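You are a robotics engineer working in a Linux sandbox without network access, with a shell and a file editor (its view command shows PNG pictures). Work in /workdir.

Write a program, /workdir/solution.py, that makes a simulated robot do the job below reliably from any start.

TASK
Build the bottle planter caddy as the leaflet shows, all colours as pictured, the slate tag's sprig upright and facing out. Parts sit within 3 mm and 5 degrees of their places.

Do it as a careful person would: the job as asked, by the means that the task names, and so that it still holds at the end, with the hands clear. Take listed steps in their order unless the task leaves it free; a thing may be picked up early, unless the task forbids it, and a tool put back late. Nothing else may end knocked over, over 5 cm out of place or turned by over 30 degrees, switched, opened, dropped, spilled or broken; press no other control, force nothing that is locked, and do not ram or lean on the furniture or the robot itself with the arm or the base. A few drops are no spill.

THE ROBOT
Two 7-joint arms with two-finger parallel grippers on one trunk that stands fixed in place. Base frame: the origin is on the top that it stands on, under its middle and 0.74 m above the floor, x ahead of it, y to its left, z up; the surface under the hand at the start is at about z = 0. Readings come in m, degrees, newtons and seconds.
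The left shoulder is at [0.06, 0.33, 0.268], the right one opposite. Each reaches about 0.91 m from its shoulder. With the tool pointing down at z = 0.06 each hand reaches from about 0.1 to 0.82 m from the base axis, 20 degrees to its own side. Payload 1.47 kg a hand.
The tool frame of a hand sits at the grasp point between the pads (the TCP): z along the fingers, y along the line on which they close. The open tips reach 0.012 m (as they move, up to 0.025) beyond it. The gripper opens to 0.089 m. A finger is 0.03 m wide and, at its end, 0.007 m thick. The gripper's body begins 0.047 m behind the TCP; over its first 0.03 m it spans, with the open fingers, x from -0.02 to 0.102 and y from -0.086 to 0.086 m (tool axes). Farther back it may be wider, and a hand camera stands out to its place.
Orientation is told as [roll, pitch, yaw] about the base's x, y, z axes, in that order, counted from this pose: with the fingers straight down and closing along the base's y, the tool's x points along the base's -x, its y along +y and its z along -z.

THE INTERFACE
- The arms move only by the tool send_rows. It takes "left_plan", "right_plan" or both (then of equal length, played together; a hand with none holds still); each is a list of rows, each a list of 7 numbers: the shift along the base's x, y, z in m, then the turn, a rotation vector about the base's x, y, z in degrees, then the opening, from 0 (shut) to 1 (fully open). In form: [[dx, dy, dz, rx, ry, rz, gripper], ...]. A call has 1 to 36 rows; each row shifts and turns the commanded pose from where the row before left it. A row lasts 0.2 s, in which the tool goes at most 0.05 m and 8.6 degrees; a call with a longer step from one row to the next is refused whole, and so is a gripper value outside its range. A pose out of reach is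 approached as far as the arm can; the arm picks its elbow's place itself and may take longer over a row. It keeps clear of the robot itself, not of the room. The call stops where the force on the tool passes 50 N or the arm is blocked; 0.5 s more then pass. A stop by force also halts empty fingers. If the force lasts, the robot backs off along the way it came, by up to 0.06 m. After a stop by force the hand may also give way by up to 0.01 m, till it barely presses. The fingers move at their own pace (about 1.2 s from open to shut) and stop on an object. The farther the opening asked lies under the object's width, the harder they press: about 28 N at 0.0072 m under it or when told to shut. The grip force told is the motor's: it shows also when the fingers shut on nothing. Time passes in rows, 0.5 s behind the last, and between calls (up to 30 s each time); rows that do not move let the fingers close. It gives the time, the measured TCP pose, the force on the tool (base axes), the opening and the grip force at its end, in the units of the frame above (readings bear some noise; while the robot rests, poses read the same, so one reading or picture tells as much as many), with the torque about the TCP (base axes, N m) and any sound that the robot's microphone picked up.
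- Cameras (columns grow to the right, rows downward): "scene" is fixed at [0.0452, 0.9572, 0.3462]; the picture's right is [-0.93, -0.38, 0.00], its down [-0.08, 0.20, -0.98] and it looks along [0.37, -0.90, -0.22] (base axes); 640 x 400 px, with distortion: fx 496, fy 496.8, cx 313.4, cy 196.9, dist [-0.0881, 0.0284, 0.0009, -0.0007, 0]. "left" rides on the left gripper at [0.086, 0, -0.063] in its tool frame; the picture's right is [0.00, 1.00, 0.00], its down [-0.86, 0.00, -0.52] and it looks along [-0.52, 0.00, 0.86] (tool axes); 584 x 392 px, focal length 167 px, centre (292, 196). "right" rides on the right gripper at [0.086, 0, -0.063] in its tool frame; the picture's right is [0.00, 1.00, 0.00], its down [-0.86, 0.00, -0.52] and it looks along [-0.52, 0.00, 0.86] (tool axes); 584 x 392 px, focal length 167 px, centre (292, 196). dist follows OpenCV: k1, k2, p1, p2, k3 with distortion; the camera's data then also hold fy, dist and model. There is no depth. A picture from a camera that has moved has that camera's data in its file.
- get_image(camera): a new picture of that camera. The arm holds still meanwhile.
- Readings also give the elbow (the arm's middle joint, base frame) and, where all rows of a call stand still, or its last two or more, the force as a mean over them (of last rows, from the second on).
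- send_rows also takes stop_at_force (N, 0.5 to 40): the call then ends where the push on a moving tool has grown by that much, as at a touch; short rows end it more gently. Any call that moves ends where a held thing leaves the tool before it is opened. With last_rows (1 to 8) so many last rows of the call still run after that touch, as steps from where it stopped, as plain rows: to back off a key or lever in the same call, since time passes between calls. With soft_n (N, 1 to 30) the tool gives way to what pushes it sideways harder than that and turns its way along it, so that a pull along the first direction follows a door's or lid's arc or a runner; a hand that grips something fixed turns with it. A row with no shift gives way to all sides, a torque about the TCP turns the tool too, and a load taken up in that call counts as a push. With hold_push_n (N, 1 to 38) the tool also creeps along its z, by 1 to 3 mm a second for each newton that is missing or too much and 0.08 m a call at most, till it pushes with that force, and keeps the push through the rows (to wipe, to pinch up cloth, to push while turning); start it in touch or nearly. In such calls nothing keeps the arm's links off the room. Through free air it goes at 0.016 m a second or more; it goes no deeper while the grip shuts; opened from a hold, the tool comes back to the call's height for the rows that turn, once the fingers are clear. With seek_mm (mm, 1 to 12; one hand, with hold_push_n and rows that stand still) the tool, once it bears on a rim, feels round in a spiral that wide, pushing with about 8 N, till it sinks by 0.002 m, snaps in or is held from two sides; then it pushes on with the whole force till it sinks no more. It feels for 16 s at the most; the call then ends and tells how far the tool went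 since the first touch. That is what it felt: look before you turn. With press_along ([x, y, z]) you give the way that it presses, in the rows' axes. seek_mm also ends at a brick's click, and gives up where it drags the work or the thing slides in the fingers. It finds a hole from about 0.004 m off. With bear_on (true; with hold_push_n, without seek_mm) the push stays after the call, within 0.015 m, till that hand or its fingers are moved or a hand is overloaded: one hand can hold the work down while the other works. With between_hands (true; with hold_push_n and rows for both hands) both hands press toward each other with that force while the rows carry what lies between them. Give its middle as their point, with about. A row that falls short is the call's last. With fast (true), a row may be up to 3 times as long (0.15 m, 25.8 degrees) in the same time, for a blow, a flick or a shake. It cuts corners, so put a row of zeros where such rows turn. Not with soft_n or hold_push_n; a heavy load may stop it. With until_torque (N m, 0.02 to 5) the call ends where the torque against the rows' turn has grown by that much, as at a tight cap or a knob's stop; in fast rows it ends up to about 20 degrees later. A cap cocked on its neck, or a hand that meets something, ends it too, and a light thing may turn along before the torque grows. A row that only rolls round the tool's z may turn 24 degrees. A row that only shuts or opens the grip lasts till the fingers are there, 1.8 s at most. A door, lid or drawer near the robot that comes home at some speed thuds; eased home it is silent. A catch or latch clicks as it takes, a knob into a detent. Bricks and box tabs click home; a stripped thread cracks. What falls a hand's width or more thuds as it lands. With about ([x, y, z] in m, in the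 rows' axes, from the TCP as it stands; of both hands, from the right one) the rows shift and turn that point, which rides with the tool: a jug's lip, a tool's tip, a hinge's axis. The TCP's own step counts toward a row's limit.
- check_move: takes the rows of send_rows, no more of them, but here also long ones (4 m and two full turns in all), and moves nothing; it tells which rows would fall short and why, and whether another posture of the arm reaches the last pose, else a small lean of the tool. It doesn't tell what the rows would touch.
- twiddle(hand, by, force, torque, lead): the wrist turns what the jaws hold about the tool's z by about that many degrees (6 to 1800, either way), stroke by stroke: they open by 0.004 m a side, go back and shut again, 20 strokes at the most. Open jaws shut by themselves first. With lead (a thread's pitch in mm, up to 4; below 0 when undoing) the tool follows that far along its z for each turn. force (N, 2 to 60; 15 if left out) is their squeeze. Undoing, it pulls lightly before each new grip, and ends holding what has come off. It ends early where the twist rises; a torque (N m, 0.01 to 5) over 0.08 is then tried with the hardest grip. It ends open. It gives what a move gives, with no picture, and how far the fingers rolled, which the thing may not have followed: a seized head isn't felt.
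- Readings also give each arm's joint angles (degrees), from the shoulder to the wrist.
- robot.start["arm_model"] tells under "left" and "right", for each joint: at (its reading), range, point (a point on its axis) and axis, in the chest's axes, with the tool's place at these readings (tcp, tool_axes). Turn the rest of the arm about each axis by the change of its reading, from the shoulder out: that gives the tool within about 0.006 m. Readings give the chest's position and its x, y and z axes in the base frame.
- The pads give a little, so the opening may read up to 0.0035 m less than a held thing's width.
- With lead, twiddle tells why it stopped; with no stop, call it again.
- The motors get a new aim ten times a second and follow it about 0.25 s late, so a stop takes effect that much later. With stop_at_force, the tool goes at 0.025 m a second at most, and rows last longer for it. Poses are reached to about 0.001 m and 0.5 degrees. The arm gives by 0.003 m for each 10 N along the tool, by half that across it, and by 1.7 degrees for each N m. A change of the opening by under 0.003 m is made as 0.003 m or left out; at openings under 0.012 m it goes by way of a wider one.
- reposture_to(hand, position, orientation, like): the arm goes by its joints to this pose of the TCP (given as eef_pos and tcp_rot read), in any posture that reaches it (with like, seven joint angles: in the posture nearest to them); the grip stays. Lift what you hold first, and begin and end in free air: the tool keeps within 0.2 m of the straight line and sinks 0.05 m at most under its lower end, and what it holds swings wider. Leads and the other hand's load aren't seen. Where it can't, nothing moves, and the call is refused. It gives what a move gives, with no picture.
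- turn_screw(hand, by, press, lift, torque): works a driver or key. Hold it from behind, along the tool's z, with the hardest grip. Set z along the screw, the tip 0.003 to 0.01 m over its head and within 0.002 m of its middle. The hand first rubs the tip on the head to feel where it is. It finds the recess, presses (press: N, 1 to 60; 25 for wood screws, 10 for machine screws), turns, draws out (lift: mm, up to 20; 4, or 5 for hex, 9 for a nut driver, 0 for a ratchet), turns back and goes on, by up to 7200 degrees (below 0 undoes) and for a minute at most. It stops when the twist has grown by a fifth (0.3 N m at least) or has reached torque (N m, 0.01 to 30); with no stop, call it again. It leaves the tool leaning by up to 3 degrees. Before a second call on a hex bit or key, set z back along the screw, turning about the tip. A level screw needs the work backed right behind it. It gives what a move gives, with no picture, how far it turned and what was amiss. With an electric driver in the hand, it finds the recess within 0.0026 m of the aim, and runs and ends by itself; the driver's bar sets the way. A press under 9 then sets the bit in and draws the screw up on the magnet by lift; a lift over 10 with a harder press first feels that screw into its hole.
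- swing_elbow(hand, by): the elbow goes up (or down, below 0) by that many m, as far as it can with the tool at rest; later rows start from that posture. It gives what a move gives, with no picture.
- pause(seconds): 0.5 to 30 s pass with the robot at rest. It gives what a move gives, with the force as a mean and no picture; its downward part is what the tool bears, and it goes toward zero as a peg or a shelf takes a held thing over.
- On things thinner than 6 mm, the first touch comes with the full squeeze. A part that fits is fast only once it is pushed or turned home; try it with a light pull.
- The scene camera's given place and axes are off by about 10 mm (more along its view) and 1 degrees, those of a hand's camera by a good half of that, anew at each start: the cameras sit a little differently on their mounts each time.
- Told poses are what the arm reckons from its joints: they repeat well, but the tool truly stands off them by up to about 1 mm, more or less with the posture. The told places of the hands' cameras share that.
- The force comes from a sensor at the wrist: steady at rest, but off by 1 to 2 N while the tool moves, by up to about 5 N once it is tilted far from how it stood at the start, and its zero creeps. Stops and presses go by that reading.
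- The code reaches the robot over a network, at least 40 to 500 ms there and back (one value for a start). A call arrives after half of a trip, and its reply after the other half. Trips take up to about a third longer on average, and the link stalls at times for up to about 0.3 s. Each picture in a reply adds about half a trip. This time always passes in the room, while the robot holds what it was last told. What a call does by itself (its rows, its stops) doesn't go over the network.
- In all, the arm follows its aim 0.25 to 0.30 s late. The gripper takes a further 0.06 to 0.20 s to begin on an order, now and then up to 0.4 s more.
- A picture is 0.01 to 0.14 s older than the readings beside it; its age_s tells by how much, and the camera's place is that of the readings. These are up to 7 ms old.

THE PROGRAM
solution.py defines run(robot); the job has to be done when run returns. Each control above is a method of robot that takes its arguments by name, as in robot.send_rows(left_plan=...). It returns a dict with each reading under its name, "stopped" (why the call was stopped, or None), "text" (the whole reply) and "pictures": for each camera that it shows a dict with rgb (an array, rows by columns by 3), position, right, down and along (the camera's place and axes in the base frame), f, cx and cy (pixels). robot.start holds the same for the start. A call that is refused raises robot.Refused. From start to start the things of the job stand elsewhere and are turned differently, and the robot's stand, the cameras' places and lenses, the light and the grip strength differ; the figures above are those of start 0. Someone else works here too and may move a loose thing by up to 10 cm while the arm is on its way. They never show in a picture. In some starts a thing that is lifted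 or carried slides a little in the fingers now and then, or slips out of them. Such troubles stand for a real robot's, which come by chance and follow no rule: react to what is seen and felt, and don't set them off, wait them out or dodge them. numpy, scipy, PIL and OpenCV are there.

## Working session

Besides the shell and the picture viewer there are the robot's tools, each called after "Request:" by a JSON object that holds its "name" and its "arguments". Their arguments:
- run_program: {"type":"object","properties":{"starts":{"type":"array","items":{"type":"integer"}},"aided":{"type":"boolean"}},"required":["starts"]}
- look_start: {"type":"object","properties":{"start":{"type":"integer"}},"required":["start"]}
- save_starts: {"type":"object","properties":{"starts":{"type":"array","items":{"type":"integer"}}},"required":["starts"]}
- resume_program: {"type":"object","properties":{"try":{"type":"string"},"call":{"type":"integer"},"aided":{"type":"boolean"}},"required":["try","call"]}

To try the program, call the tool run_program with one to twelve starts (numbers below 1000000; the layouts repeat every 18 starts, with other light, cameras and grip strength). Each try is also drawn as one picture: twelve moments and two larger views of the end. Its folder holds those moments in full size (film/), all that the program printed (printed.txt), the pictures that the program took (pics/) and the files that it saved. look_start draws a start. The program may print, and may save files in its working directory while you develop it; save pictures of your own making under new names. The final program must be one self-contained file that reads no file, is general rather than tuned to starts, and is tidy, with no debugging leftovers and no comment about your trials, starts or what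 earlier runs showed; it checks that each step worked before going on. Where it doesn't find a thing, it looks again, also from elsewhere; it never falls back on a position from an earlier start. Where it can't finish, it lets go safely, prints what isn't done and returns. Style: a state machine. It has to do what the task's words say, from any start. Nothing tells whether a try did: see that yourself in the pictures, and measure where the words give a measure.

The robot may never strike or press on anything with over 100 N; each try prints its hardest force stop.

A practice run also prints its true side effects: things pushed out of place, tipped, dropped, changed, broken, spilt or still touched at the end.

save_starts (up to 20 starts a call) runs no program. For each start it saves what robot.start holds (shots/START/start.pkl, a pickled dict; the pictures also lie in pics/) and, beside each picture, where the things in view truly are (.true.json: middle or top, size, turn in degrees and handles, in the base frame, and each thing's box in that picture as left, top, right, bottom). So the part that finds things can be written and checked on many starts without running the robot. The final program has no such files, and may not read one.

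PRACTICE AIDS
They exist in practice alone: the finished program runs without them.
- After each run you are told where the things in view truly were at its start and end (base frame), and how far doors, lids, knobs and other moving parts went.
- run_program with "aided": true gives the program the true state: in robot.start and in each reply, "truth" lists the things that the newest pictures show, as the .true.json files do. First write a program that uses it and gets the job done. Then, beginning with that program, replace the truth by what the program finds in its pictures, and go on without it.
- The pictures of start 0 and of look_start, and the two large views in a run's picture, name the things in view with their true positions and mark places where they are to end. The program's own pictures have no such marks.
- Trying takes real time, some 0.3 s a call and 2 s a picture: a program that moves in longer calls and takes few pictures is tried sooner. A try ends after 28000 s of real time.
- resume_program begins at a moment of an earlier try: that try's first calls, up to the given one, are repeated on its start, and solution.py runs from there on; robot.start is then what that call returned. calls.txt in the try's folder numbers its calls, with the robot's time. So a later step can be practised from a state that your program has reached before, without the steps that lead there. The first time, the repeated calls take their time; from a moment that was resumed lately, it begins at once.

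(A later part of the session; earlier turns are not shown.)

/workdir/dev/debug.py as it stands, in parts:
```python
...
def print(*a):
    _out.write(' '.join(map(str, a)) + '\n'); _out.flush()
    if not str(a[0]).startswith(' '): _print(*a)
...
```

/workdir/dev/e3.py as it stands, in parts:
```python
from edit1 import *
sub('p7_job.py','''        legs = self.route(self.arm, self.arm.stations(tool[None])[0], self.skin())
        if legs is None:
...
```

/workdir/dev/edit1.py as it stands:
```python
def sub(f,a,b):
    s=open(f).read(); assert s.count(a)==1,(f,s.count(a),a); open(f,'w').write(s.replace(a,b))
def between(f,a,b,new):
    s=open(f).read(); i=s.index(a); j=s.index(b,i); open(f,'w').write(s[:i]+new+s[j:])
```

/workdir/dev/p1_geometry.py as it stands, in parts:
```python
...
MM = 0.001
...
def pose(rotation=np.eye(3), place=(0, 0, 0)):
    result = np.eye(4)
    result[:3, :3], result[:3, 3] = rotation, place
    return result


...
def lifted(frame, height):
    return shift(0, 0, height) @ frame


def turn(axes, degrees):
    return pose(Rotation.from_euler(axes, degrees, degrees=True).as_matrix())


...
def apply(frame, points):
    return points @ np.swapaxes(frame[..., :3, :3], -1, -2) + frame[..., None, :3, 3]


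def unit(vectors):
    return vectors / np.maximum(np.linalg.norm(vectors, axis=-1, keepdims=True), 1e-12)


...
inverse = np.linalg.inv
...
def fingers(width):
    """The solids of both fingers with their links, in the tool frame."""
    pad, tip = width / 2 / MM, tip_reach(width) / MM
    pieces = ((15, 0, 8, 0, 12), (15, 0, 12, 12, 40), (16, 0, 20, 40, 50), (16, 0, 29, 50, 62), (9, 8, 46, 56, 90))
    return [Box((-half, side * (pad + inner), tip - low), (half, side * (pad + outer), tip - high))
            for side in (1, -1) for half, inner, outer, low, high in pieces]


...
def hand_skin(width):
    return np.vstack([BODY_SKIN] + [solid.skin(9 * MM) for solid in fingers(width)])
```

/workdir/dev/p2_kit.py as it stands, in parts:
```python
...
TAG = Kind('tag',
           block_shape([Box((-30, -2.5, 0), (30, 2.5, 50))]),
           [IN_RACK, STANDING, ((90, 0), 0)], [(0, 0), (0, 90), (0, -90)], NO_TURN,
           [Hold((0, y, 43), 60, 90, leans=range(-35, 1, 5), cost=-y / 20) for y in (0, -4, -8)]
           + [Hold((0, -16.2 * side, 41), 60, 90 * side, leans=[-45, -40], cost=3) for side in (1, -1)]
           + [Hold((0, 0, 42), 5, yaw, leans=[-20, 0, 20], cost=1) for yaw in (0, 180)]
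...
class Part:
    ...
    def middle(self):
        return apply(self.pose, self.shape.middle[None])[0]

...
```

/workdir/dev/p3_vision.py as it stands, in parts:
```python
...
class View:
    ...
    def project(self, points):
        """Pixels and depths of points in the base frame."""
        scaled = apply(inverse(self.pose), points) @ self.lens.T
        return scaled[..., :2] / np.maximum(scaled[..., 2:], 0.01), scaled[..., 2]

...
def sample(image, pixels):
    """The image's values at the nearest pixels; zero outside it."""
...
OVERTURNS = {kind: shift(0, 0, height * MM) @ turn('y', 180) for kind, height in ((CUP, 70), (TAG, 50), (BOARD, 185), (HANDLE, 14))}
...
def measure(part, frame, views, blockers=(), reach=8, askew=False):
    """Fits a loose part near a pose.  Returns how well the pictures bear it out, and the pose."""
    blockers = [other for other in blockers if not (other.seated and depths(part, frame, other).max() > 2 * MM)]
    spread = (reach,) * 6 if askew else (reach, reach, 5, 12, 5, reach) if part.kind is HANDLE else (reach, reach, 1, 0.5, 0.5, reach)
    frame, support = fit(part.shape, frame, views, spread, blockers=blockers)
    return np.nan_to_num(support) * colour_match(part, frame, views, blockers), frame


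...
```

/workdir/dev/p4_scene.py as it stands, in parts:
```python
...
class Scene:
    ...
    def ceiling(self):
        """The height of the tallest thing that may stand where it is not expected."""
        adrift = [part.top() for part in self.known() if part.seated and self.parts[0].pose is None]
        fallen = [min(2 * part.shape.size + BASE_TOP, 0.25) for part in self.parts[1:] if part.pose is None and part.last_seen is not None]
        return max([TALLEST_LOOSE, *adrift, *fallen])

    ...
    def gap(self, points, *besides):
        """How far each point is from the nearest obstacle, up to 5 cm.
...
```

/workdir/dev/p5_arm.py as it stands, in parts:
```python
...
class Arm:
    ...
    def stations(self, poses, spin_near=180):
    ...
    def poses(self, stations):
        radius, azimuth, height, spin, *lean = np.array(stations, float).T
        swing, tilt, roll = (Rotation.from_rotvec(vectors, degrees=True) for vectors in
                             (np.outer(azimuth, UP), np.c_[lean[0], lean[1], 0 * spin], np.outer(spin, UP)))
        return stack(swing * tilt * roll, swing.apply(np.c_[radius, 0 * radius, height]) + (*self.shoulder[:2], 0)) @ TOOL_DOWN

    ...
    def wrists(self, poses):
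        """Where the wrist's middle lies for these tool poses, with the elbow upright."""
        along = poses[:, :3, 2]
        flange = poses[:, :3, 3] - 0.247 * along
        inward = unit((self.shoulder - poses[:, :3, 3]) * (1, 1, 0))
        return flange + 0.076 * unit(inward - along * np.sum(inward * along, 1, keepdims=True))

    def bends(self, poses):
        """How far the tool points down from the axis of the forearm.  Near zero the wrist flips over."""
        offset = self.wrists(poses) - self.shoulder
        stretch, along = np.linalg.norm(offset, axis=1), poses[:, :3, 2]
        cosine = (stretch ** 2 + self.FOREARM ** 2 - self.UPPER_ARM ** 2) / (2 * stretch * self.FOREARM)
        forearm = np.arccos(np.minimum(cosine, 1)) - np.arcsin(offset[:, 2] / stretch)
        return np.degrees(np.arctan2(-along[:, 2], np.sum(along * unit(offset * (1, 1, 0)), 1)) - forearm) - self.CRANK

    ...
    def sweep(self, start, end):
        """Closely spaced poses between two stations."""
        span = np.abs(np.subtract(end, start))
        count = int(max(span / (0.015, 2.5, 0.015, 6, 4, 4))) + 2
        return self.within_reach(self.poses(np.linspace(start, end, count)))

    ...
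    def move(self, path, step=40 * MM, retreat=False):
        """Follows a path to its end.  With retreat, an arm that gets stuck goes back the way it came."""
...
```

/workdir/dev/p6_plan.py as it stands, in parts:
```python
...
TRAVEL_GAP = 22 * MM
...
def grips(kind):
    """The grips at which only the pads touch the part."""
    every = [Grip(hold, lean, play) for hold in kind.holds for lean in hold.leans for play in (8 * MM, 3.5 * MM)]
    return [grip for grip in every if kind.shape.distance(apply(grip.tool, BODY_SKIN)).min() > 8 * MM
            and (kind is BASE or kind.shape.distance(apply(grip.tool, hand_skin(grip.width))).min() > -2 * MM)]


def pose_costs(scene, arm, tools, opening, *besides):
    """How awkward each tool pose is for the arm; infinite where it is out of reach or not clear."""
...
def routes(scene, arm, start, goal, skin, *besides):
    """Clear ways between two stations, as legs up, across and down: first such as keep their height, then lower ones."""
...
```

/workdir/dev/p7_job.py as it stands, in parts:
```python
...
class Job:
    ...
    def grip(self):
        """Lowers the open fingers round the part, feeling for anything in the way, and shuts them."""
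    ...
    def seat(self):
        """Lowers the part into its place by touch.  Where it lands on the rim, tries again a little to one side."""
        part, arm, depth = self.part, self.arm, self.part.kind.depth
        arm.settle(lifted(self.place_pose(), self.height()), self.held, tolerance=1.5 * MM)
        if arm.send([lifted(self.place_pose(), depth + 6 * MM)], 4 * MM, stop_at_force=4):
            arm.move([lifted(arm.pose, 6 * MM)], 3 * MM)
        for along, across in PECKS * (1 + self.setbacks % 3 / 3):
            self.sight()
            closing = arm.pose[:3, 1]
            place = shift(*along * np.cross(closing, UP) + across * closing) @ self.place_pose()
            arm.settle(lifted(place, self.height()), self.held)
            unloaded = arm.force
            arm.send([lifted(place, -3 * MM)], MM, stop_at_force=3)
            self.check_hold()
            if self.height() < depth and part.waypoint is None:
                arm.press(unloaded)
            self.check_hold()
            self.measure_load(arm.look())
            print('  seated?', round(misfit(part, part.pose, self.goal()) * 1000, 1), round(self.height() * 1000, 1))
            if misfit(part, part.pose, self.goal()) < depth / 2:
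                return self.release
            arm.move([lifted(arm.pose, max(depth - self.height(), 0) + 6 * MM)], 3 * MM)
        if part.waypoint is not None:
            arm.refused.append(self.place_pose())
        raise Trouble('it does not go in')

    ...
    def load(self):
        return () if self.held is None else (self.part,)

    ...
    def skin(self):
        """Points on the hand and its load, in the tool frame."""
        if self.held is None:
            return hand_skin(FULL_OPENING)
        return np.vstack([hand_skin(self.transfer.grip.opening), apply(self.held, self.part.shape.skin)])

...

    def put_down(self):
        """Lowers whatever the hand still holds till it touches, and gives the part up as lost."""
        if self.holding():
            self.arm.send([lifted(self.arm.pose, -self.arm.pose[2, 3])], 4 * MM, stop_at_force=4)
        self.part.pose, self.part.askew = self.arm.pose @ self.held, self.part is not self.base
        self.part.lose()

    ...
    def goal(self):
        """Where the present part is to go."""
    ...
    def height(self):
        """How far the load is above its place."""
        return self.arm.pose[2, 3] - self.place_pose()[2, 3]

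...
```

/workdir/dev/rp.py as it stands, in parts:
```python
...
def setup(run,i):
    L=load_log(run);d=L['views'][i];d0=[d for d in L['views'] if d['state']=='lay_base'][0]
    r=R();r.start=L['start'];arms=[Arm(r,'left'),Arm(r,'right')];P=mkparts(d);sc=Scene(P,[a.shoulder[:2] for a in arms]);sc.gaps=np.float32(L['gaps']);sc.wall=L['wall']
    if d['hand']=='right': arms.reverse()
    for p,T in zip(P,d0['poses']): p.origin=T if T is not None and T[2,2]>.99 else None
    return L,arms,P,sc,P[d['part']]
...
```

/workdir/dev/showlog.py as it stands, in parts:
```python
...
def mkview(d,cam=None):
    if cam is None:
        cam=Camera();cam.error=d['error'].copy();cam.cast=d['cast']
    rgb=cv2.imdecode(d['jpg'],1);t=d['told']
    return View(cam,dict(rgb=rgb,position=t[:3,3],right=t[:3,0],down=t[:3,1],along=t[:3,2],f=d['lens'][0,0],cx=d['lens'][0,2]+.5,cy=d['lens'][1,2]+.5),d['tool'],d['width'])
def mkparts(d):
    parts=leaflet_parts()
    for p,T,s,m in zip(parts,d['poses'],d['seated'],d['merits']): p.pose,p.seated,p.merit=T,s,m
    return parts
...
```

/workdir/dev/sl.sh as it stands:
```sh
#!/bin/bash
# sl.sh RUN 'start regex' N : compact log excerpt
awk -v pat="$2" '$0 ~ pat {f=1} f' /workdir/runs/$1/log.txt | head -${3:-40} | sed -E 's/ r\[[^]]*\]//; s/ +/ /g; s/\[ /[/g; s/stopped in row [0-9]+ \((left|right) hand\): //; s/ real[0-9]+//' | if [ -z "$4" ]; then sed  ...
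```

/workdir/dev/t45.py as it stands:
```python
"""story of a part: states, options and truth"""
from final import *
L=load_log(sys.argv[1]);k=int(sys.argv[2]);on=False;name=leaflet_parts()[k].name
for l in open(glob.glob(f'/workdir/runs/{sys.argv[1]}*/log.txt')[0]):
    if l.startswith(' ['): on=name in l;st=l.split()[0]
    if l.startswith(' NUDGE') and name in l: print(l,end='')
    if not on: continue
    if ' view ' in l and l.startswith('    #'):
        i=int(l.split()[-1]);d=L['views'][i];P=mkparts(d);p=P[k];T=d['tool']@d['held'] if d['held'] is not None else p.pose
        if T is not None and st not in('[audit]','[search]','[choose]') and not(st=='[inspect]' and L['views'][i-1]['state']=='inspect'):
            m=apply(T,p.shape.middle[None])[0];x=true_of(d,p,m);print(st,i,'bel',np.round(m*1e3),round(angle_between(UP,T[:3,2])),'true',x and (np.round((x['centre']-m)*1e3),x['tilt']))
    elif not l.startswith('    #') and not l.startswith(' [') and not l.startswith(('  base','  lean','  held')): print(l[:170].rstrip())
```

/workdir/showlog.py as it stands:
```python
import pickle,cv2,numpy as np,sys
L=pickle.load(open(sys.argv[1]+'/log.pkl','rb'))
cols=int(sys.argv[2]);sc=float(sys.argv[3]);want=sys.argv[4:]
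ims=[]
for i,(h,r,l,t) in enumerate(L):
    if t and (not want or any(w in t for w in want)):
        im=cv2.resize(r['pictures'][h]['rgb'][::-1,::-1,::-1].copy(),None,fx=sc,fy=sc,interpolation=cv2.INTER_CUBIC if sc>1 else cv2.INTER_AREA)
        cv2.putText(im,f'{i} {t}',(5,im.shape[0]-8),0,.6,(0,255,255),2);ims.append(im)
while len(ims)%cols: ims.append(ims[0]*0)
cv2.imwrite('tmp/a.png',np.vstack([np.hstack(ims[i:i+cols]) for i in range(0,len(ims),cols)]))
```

```bash
cd /workdir/dev; cat > e4.py <<'EOF'
from edit1 import *
sub('p7_job.py','''stop_at_force=4):
            arm.move([lifted(arm.pose, 6 * MM)], 3 * MM)
''','''stop_at_force=4):
            self.back_off()
''')
sub('p7_job.py','''            arm.move([lifted(arm.pose, max(depth - self.height(), 0) + 6 * MM)], 3 * MM)
''','''            self.back_off()
''')
sub('p7_job.py','''    def put_down(self):''','''    def back_off(self):
        """Lifts the load off what it has met.  A touch higher than the rim suggests that it has slid down between the fingers."""
        arm, depth = self.arm, self.part.kind.depth
        if self.height() > depth + 3 * MM and not self.part.kind.funnel:
            self.held = inverse(arm.pose) @ lifted(arm.pose @ self.held, depth - self.height())
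        arm.move([lifted(arm.pose, depth + 6 * MM)], 3 * MM)

    def put_down(self):''')
sub('p7_job.py','''        """Points on the hand and its load, in the tool frame."""''','''        """Points on the hand and its load, in the tool frame, with some room for the load to slide down."""''')
sub('p7_job.py','''        return np.vstack([hand_skin(self.transfer.grip.opening), apply(self.held, self.part.shape.skin)])''',
'''        load = apply(self.held, self.part.shape.skin)
        return np.vstack([hand_skin(self.transfer.grip.opening), load, load + (0, 0, 12 * MM)])''')
EOF
python3 e4.py; python3 t45.py 035_start80 3 | cut -c1-170;  W=210 ./sl.sh 035_start80 'relocate blue cup' 90 | grep -v -E "view|F5|reposture|check every" | tail -n +12 | cut -c1-200 | head -42
```

```text
  option left 2.4 open 0.07 [[124.0, -92.0, 64.0, 182.0, -1.0, 20.0], [463.0, -57.0, 79.0, 165.0, 5.0, 19.0]]
[approach] 70 bel [ 55. 211.  36.] 1 true (array([ 1.,  0., -1.]), 0)
  seen blue cup 0.35 0.31 [ 0.7  0.6 -0.7]
[grip] 71 bel [ 56. 211.  36.] 0 true (array([ 0., -0., -1.]), 0)
    !! ['heard: thud']
 DROP blue cup [0.104, 0.096, 0.183]
blue cup: it has left the fingers
  relocate blue cup 0.31 [(0.45, [46, 69, 26], 90, False), (0.39, [46, 69, 26], 91, True)]
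[inspect] 75 bel [47. 69. 27.] 90 true (array([ 1., -0.,  0.]), 90)
  relocate blue cup 0.31 [(0.19, [60, 86, 26], 90, False), (0.46, [46, 68, 25], 93, True)]
  option left 5.8 open 0.07 [[256.0, -92.0, 38.0, 325.0, -8.0, -9.0], [348.0, -19.0, 39.0, 334.0, -6.0, -14.0]]
[approach] 76 bel [46. 68. 26.] 93 true (array([2., 1., 1.]), 90)
  seen blue cup 0.58 0.31 [0.5 0.2 0.1]
[grip] 77 bel [47. 68. 26.] 93 true (array([1., 2., 1.]), 90)
blue cup: no way to set it down as it is held
blue cup: no way to set it down as it is held
blue cup: no way to set it down as it is held
blue cup: no way to set it down as it is held
blue cup: no way to set it down as it is held
blue cup: no way to set it down as it is held
blue cup: no way to set it down as it is held
blue cup: no way to set it down as it is held
  relocate blue cup 0.31 [(0.31, [80, 117, 34], 0, False), (0.34, [78, 117, 34], 175, True)]
[inspect] 80 bel [ 78. 118.  34.] 175 true (array([3., 0., 1.]), 0)
  relocate blue cup 0.31 [(0.42, [81, 118, 35], 0, False), (0.36, [81, 118, 35], 180, True)]
  option left 0.7 open 0.07 [[215.0, -85.0, 64.0, 325.0, 5.0, 8.0], [461.0, -57.0, 79.0, 325.0, 6.0, 8.0]]
[approach] 82 bel [ 81. 118.  36.] 0 true (array([-0., -0., -1.]), 0)
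  seen blue cup 0.45 0.31 [ 0.1 -0.3 -0. ]
[grip] 83 bel [ 81. 118.  36.] 0 true (array([-0.,  0., -1.]), 0)
[carry] 84 bel [313. -52. 135.] 0 true (array([-0., -1., -1.]), 1)
[seat] 85 bel [312. -53.  76.] 0 true (array([ 1., -1., -0.]), 1)
[seat] 86 bel [314. -53.  50.] 0 true (array([ 0., -0., -0.]), 0)
  seated? 0.9 0.4
[verify] 87 bel [313. -53.  50.] 0 true (array([ 1., -0., -1.]), 0)
  check blue cup 1 1.4 0.79 0.35
 #355 t635 l n1 d[0.4 0.1 -19.9] g89 -> p[51.4 74.6 130.9] w88.9 F[-0.4 0.5 0.4] 
 seen blue cup 0.58 0.31 [0.5 0.2 0.1]
 [grip] blue cup t635
 #357 t638 l n3 d[0.7 -1. -10. ] g70 -> p[52.2 73.2 121.5] w69.8 F[-0.2 0.2 0.5] 
 #359 t645 l n1 d[0. 0. 0.] g42 -> p[51.1 73.9 37.7] w52.6 F[-0.5 0. 1. ] 
 #361 t649 l n13 d[0. 0. 123.3] g42 -> p[51.3 73.9 161. ] w52.6 F[-0.1 0.3 -0.9] 
 [carry] blue cup t649
blue cup: no way to set it down as it is held
 [recover] blue cup t649
 #362 t657 l n4 d[0. 0. 35.] g42 -> p[51.2 74.3 196.7] w52.6 F[-0.2 0.3 -0.8] 
 [carry] blue cup t657
blue cup: no way to set it down as it is held
 [recover] blue cup t657
 #363 t664 l n4 d[0. 0. 35.] g42 -> p[51.2 74.2 231.4] w52.6 F[-0.1 0.4 -0.6] 
 [carry] blue cup t664
blue cup: no way to set it down as it is held
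 [recover] blue cup t664
 #364 t671 l n4 d[0. 0. 35.] g42 -> p[51.5 73.8 265.8] w52.6 F[0.1 0.3 -0.6] 
 [carry] blue cup t671
blue cup: no way to set it down as it is held
 [recover] blue cup t671
 #365 t677 l n4 d[0. 0. 35.] g42 -> p[51.1 74. 301.9] w52.6 F[-0.2 0.3 -0.7] 
 [carry] blue cup t677
blue cup: no way to set it down as it is held
 [recover] blue cup t677
 #366 t684 l n4 d[0. 0. 35.] g42 -> p[50.5 74.1 336.4] w52.6 F[-0.3 0.7 -0.5] 
 [carry] blue cup t684
blue cup: no way to set it down as it is held
 [recover] blue cup t684
 #367 t692 l n4 d[0. 0. 35.] g42 -> p[51.1 74.1 371.5] w52.6 F[0.2 0.5 -0.7] 
 [carry] blue cup t692
blue cup: no way to set it down as it is held
 [recover] blue cup t692
 #368 t702 l n4 d[0. 0. 35.] g42 -> p[50.9 74.4 407.1] w52.6 F[-0.1 0.4 -0.9] 
 [carry] blue cup t702
blue cup: no way to set it down as it is held
 [recover] blue cup t702
 #369 t715 l n36 d[0. 0. -143.7] g42 F4 -> p[51.3 73.8 262.7] w52.6 F[-0.1 0.5 -0.3] 
 #370 t723 l n36 d[0. 0. -143.7] g42 F4 -> p[50.3 73.8 118.2] w52.6 F[-0.1 0.5 -0.4] 
 #371 t726 l n30 d[0. 0. -119.7] g42 F4 -> p[51.2 73.8 83.4] w52.6 F[-0.4 1.1 1.2] touch; the commanded pose now lies on the row's line, as fa
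 #372 t728 l n1 d[0. 0. 0.] g63 -> p[51.2 73.8 83.3] w62.4 F[-0.2 0.5 0.7] 
 #373 t730 l n6 d[0. 0. 55.9] g63 -> p[51.3 74.1 139.5] w62.4 F[-0.2 0.3 0.7] 
```

```bash
cd /workdir/dev; cat > e5.py <<'EOF'
from edit1 import *
between('p6_plan.py','def routes(','def vacant_places','''def routes(scene, arm, start, goal, skin, *besides):
    """Clear ways between two stations, as legs up, across and down: first such as keep their height, then lower ones.

    Where an end lies close to the trunk or the wall, a smaller gap has to do near that end.
    """
    level = max(start[2], goal[2])
    end_gaps = scene.gap(apply(lifted(arm.poses([start, goal]), 0.3), skin), *besides).min(1) - 3 * MM
    for heights in (np.arange(level, max(level + 0.01, 0.51), 0.02), np.arange(0.13, level - 0.02, 0.02)):
        for height in heights:
            found = False
            for radius in ((start[0] + goal[0]) / 2, 0.33, 0.45):
                corners = np.array([start, start, (start + goal) / 2, goal, goal])
                corners[1:4, 2], corners[2, 0] = height, radius
                up, first, second, down = (arm.sweep(a, b) for a, b in zip(corners, corners[1:]))
                across = np.concatenate([first, second])
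                points, to_ends = apply(across, skin), np.linalg.norm(across[:, None, :2, 3] - across[[0, -1], :2, 3], axis=2)
                gaps = np.clip(np.min(end_gaps + to_ends / 8, axis=1), 3 * MM, TRAVEL_GAP)
                if (points[..., 2].min() > scene.ceiling() + 10 * MM and np.all(scene.gap(points, *besides).min(1) > gaps)
                        and scene.gap(arm.wrists(across), *besides).min() > 0.049
                        and all(scene.gap(apply(leg, skin), *besides).min() > -3 * MM for leg in (up[1:], down[:-1]))):
                    found = True
                    yield [leg for leg in (up, across, down) if np.ptp(leg, axis=0).max() > MM]
            if found:
                break


''')
EOF
python3 e5.py; cat rp.py; python3 t45.py 035_start76 10 | cut -c1-170 | head -24; grep -A28 "relocate slate tag" ../runs/035_start76/log.txt | grep -E "check [^e]|\[plan|option" | cut -c1-200 | head -12
```

```text
"""offline planner at a logged view"""
from final import *
import time
class R: pass
def setup(run,i):
    L=load_log(run);d=L['views'][i];d0=[d for d in L['views'] if d['state']=='lay_base'][0]
    r=R();r.start=L['start'];arms=[Arm(r,'left'),Arm(r,'right')];P=mkparts(d);sc=Scene(P,[a.shoulder[:2] for a in arms]);sc.gaps=np.float32(L['gaps']);sc.wall=L['wall']
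    if d['hand']=='right': arms.reverse()
    for p,T in zip(P,d0['poses']): p.origin=T if T is not None and T[2,2]>.99 else None
    return L,arms,P,sc,P[d['part']]
def opt(t,s,e): return t.arm.name[0],round(t.cost,1),round(t.grip.opening*1e3),t.arm.stations(np.array([s@t.taken@t.grip.tool,e@t.placed@t.grip.tool])).dot(np.diag([1e3,1,1e3,1,1,1])).round().astype(int).tolist()
if __name__=='__main__':
    L,arms,P,sc,p=setup(sys.argv[1],int(sys.argv[2]));goal=P[0].pose@p.seat;print(p.name,p.middle()*1e3,p.pose[:3,2].round(2).tolist())
    for t in transfers(sc,arms,p,p.pose,goal)[:4]: print('direct',*opt(t,p.pose,goal))
    t0=time.time();V=vacant_places(sc,p);print(len(V),'places',time.time()-t0)
    for pl in [v for v in V if v[2,2]>.99][:4]: print(pl[:3,3]*1e3,[opt(t,p.pose,pl) for t in transfers(sc,arms,p,p.pose,pl)[:1]])
    t0=time.time();h=halfway_place(sc,arms,p,goal);print('halfway',None if h is None else (h[:3,3]*1e3,h[2,2]),time.time()-t0)
  option left 6.0 open 0.076 [[247.0, -28.0, 65.0, 31.0, 8.0, -13.0], [277.0, 56.0, 67.0, 180.0, -0.0, 15.0]]
[approach] 180 bel [290. 215.  36.] 0 true (array([0., 1., 1.]), 0)
  seen slate tag 0.5 0.53 [ 0.6  0.6 -0.3]
[grip] 181 bel [290. 216.  36.] 0 true (array([-0.,  0.,  1.]), 0)
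    !! ['heard: thud']
 DROP slate tag [0.316, 0.316, 0.254]
slate tag: it has left the fingers
  relocate slate tag 0.53 [(0.53, [325, 308, 1], 90, False), (0.42, [325, 308, 1], 91, True)]
[inspect] 188 bel [325. 309.   2.] 90 true (array([-0.,  0.,  1.]), 90)
  relocate slate tag 0.53 [(0.46, [325, 308, 2], 89, False), (0.38, [325, 308, 2], 91, True)]
slate tag: no grip serves to fetch it and set it down
  relocate slate tag 0.53 [(0.51, [325, 308, 1], 90, False), (0.42, [325, 308, 1], 91, True)]
[inspect] 206 bel [325. 309.   2.] 90 true (array([-0.,  0.,  1.]), 90)
  relocate slate tag 0.53 [(0.44, [325, 308, 2], 89, False), (0.36, [325, 308, 2], 89, True)]
slate tag: no grip serves to fetch it and set it down
  relocate slate tag 0.53 [(0.49, [325, 308, 1], 90, False), (0.4, [325, 308, 1], 90, True)]
[inspect] 224 bel [325. 309.   2.] 90 true (array([-0.,  0.,  1.]), 90)
  relocate slate tag 0.53 [(0.46, [325, 308, 2], 89, False), (0.37, [325, 308, 2], 91, True)]
slate tag: no grip serves to fetch it and set it down
  relocate slate tag 0.53 [(0.51, [325, 308, 1], 90, False), (0.41, [325, 308, 1], 91, True)]
[inspect] 242 bel [325. 308.   2.] 90 true (array([-0.,  1.,  1.]), 90)
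  relocate slate tag 0.53 [(0.17, [322, 284, 2], 90, False), (0.36, [325, 308, 2], 89, True)]
slate tag: no grip serves to fetch it and set it down
  relocate slate tag 0.53 [(0.53, [325, 308, 1], 90, False), (0.43, [325, 308, 1], 90, True)]
 [plan] slate tag t1927 real1502
```

```bash
cd /workdir/dev; python3 rp.py 035_start76 200; python3 showlog.py 035_start76 2 1.1 189 191 ; cat > t47.py <<'EOF'
from rp import *
L,arms,P,sc,p=setup(sys.argv[1],int(sys.argv[2]));print(p.pose.round(3))
for arm in arms:
  for g in grips(p.kind):
    for tw in p.kind.twins:
        T=(p.pose@tw@g.tool)[None]
        if T[0,2,2]>-.57: continue
        pts=apply(T,hand_skin(g.opening));gp=sc.gap(pts,p)[0];k=gp.argmin()
        print(arm.name,np.round(g.middle*1e3),round(g.opening*1e3),arm.stations(T)[0]*[1e3,1,1e3,1,1,1],'bend',arm.bends(T).round(),'gap',round(gp[k]*1e3,1),pts[0,k]*1e3,pose_costs(sc,arm,T,g.opening,p))
EOF
python3 t47.py 035_start76 200
```

```text
Traceback (most recent call last):
  File "/workdir/dev/rp.py", line 13, in <module>
    L,arms,P,sc,p=setup(sys.argv[1],int(sys.argv[2]));goal=P[0].pose@p.seat;print(p.name,p.middle()*1e3,p.pose[:3,2].round(2).tolist())
                                                                                         ~~~~~~~~^^
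  File "<string>", line 346, in middle
  File "<string>", line 59, in apply
TypeError: 'NoneType' object is not subscriptable
Traceback (most recent call last):
  File "/workdir/dev/t47.py", line 2, in <module>
    L,arms,P,sc,p=setup(sys.argv[1],int(sys.argv[2]));print(p.pose.round(3))
                                                            ^^^^^^^^^^^^
AttributeError: 'NoneType' object has no attribute 'round'
```

View /workdir/tmp/a.png

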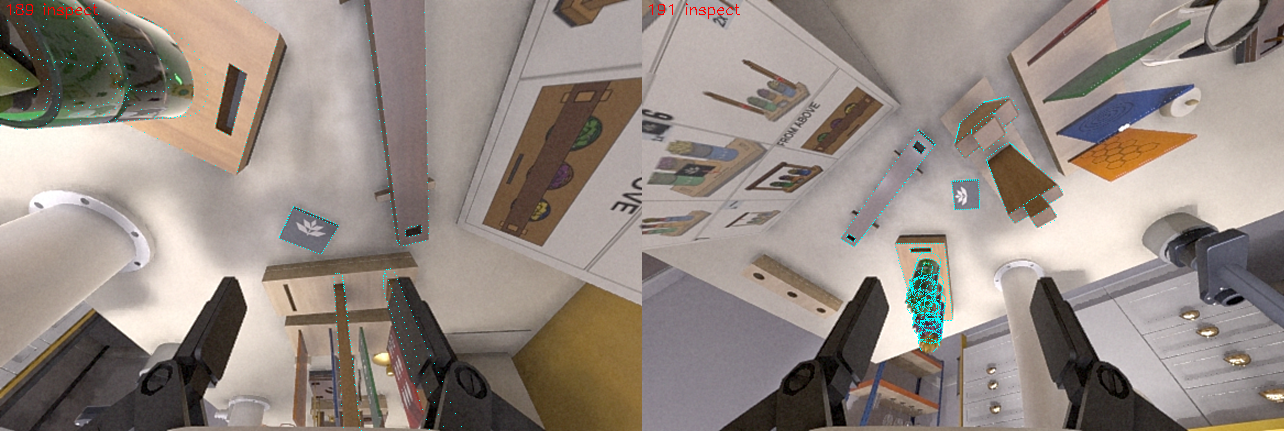

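```bash
cd /workdir/dev; cat > t48.py <<'EOF'
"""sprig contrast against facing"""
from final import *
out=[]
for f in sorted(glob.glob('/workdir/runs/0[123]*/log.pkl')):
    run=f.split('/')[-2]
    if int(run[:3])<20: continue
    L=pickle.load(open(f,'rb'));V=L['views']
    for i,d in enumerate(V):
        if d['part']==10 and d['state'] in('approach','inspect','verify') and d['poses'][10] is not None:
            P=mkparts(d);p=P[10];v=mkview(d);T=p.pose
            if d['state']=='approach': T=measure(p,T,[v],[],4,T[2,2]<.99)[1]
            fc=unit(v.eye-p.middle())@-T[:3,1];F=T if fc>0 else T@turn('z',180)
            up=np.mgrid[-16:17,-2.5:-2:1,28:45].reshape(3,-1).T*MM
            c=[np.ptp(np.percentile(np.log(sample(v.smooth,v.project(apply(o,up))[0]).mean(1)+1e-3),(15,85))) for o in (F,F@OVERTURNS[TAG])]
            out.append((d['state'],run,i,round(fc,2),round(T[2,2],1),int(T[2,3]*1e3),int(np.linalg.norm(v.eye-p.middle())*1e3),np.round(c,2).tolist()))
pickle.dump(out,open('../tmp/sprig.pkl','wb'))
A=[o for o in out if o[0]=='approach' and o[4]==1 and o[5]>5]
print('rack',sorted((float(o[3]),o[7][0]) for o in A))
print('verify',sorted((float(o[3]),o[7][0]) for o in out if o[0]=='verify')[::3])
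for o in out:
    if o not in A and o[0]!='verify' and not(o[1]=='035_start76' and o[2]>200): print(o[0][0],o[1][4:],*o[2:],end=' | ')
EOF
timeout 500 python3 t48.py; cat xflip.py | head -20
```

```text
rack [(-0.02, 0.15), (-0.01, 0.07), (-0.01, 0.25), (0.52, 1.55), (0.54, 2.23), (0.56, 1.73), (0.57, 1.99), (0.58, 2.23), (0.59, 1.63), (0.59, 2.0), (0.59, 2.04), (0.59, 2.2), (0.59, 2.22), (0.59, 2.25), (0.59, 2.27), (0.6, 2.11), (0.6, 2.21), (0.61, 1.55), (0.61, 1.59), (0.62, 1.63), (0.62, 1.81), (0.62, 2.12), (0.62, 2.18), (0.63, 1.73), (0.63, 1.87), (0.63, 1.96), (0.63, 2.22), (0.63, 2.46), (0.64, 1.99), (0.64, 2.06), (0.64, 2.1), (0.64, 2.46), (0.65, 2.08), (0.65, 2.29), (0.67, 2.01), (0.68, 2.07), (0.68, 2.33), (0.69, 2.15), (0.7, 1.84), (0.7, 1.85), (0.7, 2.16), (0.7, 2.19), (0.7, 2.3), (0.7, 2.32), (0.71, 1.93), (0.71, 2.18), (0.72, 2.34), (0.73, 1.93), (0.73, 2.23), (0.73, 2.24), (0.73, 2.28), (0.73, 2.32), (0.74, 1.91)]
verify [(0.52, 2.13), (0.55, 1.93), (0.55, 2.15), (0.56, 1.95), (0.57, 2.13), (0.58, 1.79), (0.59, 1.98), (0.6, 2.11), (0.61, 1.95), (0.63, 2.28), (0.65, 1.69), (0.65, 2.23), (0.66, 2.22), (0.68, 1.93), (0.83, 2.32)]
i start18 123 -0.26 1.0 10 218 [0.66, 0.92] | i start18 124 0.2 1.0 10 308 [0.52, 0.71] | i start18 125 0.52 1.0 10 305 [1.04, 1.14] | i start18 126 0.44 1.0 10 323 [0.3, 0.79] | i start18 127 0.08 1.0 10 290 [0.29, 0.49] | i start18 128 -0.37 1.0 10 199 [0.84, 1.1] | i start18 134 -0.35 1.0 0 180 [1.49, 1.12] | i start18 135 -0.54 1.0 0 230 [1.45, 0.71] | i start18 136 -0.22 1.0 0 270 [1.0, 1.2] | i start18 137 0.25 1.0 0 269 [0.38, 0.5] | i start18 138 0.53 1.0 0 243 [0.18, 0.18] | i start18 139 0.35 1.0 0 181 [0.15, 0.28] | a start18 140 0.68 1.0 -1 166 [1.79, 0.22] | i start21 261 -0.35 1.0 0 256 [0.13, 0.64] | i start21 262 -0.6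 1.0 0 207 [0.11, 0.18] | i start21 263 -0.17 1.0 0 207 [0.8, 0.84] | i start21 264 0.4 1.0 0 223 [1.24, 1.84] | i start21 265 0.43 1.0 0 292 [0.86, 1.63] | i start21 266 0.14 1.0 0 256 [0.44, 1.12] | a start21 267 0.63 1.0 -1 170 [1.77, 0.32] | i start31 236 -0.2 1.0 11 235 [1.1, 0.98] | i start31 237 0.24 1.0 11 324 [0.76, 1.46] | i start31 238 0.44 1.0 11 286 [0.26, 0.19] | i start31 239 0.14 1.0 11 322 [0.7, 0.93] | i start31 240 -0.4 1.0 11 202 [1.71, 1.73] | i start31 241 -0.58 1.0 11 217 [1.91, 2.21] | i start34 138 -0.34 1.0 10 211 [2.08, 1.26] | i start34 139 0.18 1.0 10 324 [1.43, 1.52] | i start34 140 0.48 1.0 10 293 [0.16, 0.2] | i start34 141 0.3 1.0 10 329 [0.97, 1.58] | i start34 142 -0.13 1.0 10 236 [1.59, 1.41] | i start34 143 -0.54 1.0 10 212 [2.43, 2.12] | a start34 144 0.61 0.9 19 178 [1.97, 1.14] | i start34 152 -0.82 -0.0 0 231 [1.19, 0.14] | i start34 153 -0.83 -0.0 0 231 [1.28, 0.13] | i start34 154 -0.83 -0.0 0 232 [1.16, 0.13] | i start34 155 -0.82 -0.0 0 232 [1.15, 0.08] | i start34 156 -0.88 -0.0 0 283 [0.97, 0.15] | i start34 157 -0.82 -0.0 0 232 [0.98, 0.2] | a start34 158 1.0 0.0 0 225 [1.25, 0.19] | i start25 182 -0.54 1.0 11 231 [0.94, 1.35] | i start25 183 -0.44 1.0 11 199 [1.1, 1.27] | i start25 184 0.11 1.0 11 319 [0.54, 0.57] | i start25 185 0.4 1.0 11 301 [0.38, 0.41] | i start25 186 0.26 1.0 11 319 [0.64, 0.84] | i start25 187 -0.15 1.0 11 248 [0.65, 0.55] | i start76 188 -0.83 0.0 1 226 [1.54, 0.1] | i start76 189 -0.8 0.0 1 233 [1.36, 0.12] | i start76 190 -0.87 0.0 1 306 [1.27, 0.14] | i start76 191 -0.91 0.0 1 359 [1.15, 0.08] | i start76 192 -0.9 0.0 1 318 [1.09, 0.23] | i start76 193 -0.92 0.0 1 313 [1.16, 0.23] | i start77 201 -0.25 1.0 13 229 [1.7, 0.94] | i start77 202 0.23 1.0 13 321 [0.48, 1.48] | i start77 203 0.48 1.0 13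 289 [0.15, 0.19] | i start77 204 0.24 1.0 13 325 [0.36, 1.41] | i start77 205 -0.24 1.0 13 217 [1.67, 0.91] | i start77 206 -0.61 1.0 13 195 [2.35, 2.48] | i start78 175 -0.23 1.0 11 226 [1.27, 0.85] | i start78 176 0.24 1.0 11 319 [0.6, 1.2] | i start78 177 0.48 1.0 11 288 [0.09, 0.17] | i start78 178 0.22 1.0 11 323 [0.7, 1.18] | i start78 179 -0.27 1.0 11 215 [1.22, 1.18] | i start78 180 -0.57 1.0 11 209 [2.09, 2.17] | i start78 192 -0.15 1.0 0 257 [0.21, 0.64] | i start78 193 0.34 1.0 0 258 [1.43, 1.29] | i start78 194 0.49 1.0 0 259 [1.73, 0.83] | i start78 195 0.18 1.0 0 207 [1.18, 0.95] | i start78 196 -0.42 1.0 0 207 [0.12, 0.22] | i start78 197 -0.6 1.0 0 208 [0.14, 0.25] | a start78 198 0.5 1.0 -1 196 [1.93, 0.3] | 
# ---- development only: mistake a lying cup's ends; stop after LAST parts
LAST = 3
_inspect = Job.inspect
def _insp(self):
    r = _inspect(self); p = self.part
    if p.kind is CUP and p.fallen and p.pose is not None and abs(p.pose[2, 2]) < 0.5:
        p.pose = p.pose @ OVERTURNS[CUP]; print(' FLIPPED', p.name)
    return r
Job.inspect = _insp
_choose = Job.choose
def _ch(self):
    r = _choose(self)
    return self.finish if self.parts.index(self.part) > LAST else r
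Job.choose = _ch
```

```bash
cd /workdir/dev; wc -l p*.py; ls ../runs | tail -20
```

```text
   208 p1_geometry.py
   166 p2_kit.py
   600 p3_vision.py
    58 p4_scene.py
   209 p5_arm.py
   163 p6_plan.py
   545 p7_job.py
     9 pecks.py
  1958 total
032_start60
032_start61
032_start63
033_start64
033_start65
033_start67
033_start68
033_start69
034_start70
034_start71
034_start72
034_start73
034_start74
034_start75
035_start76
035_start77
035_start78
035_start79
035_start80
035_start81
```

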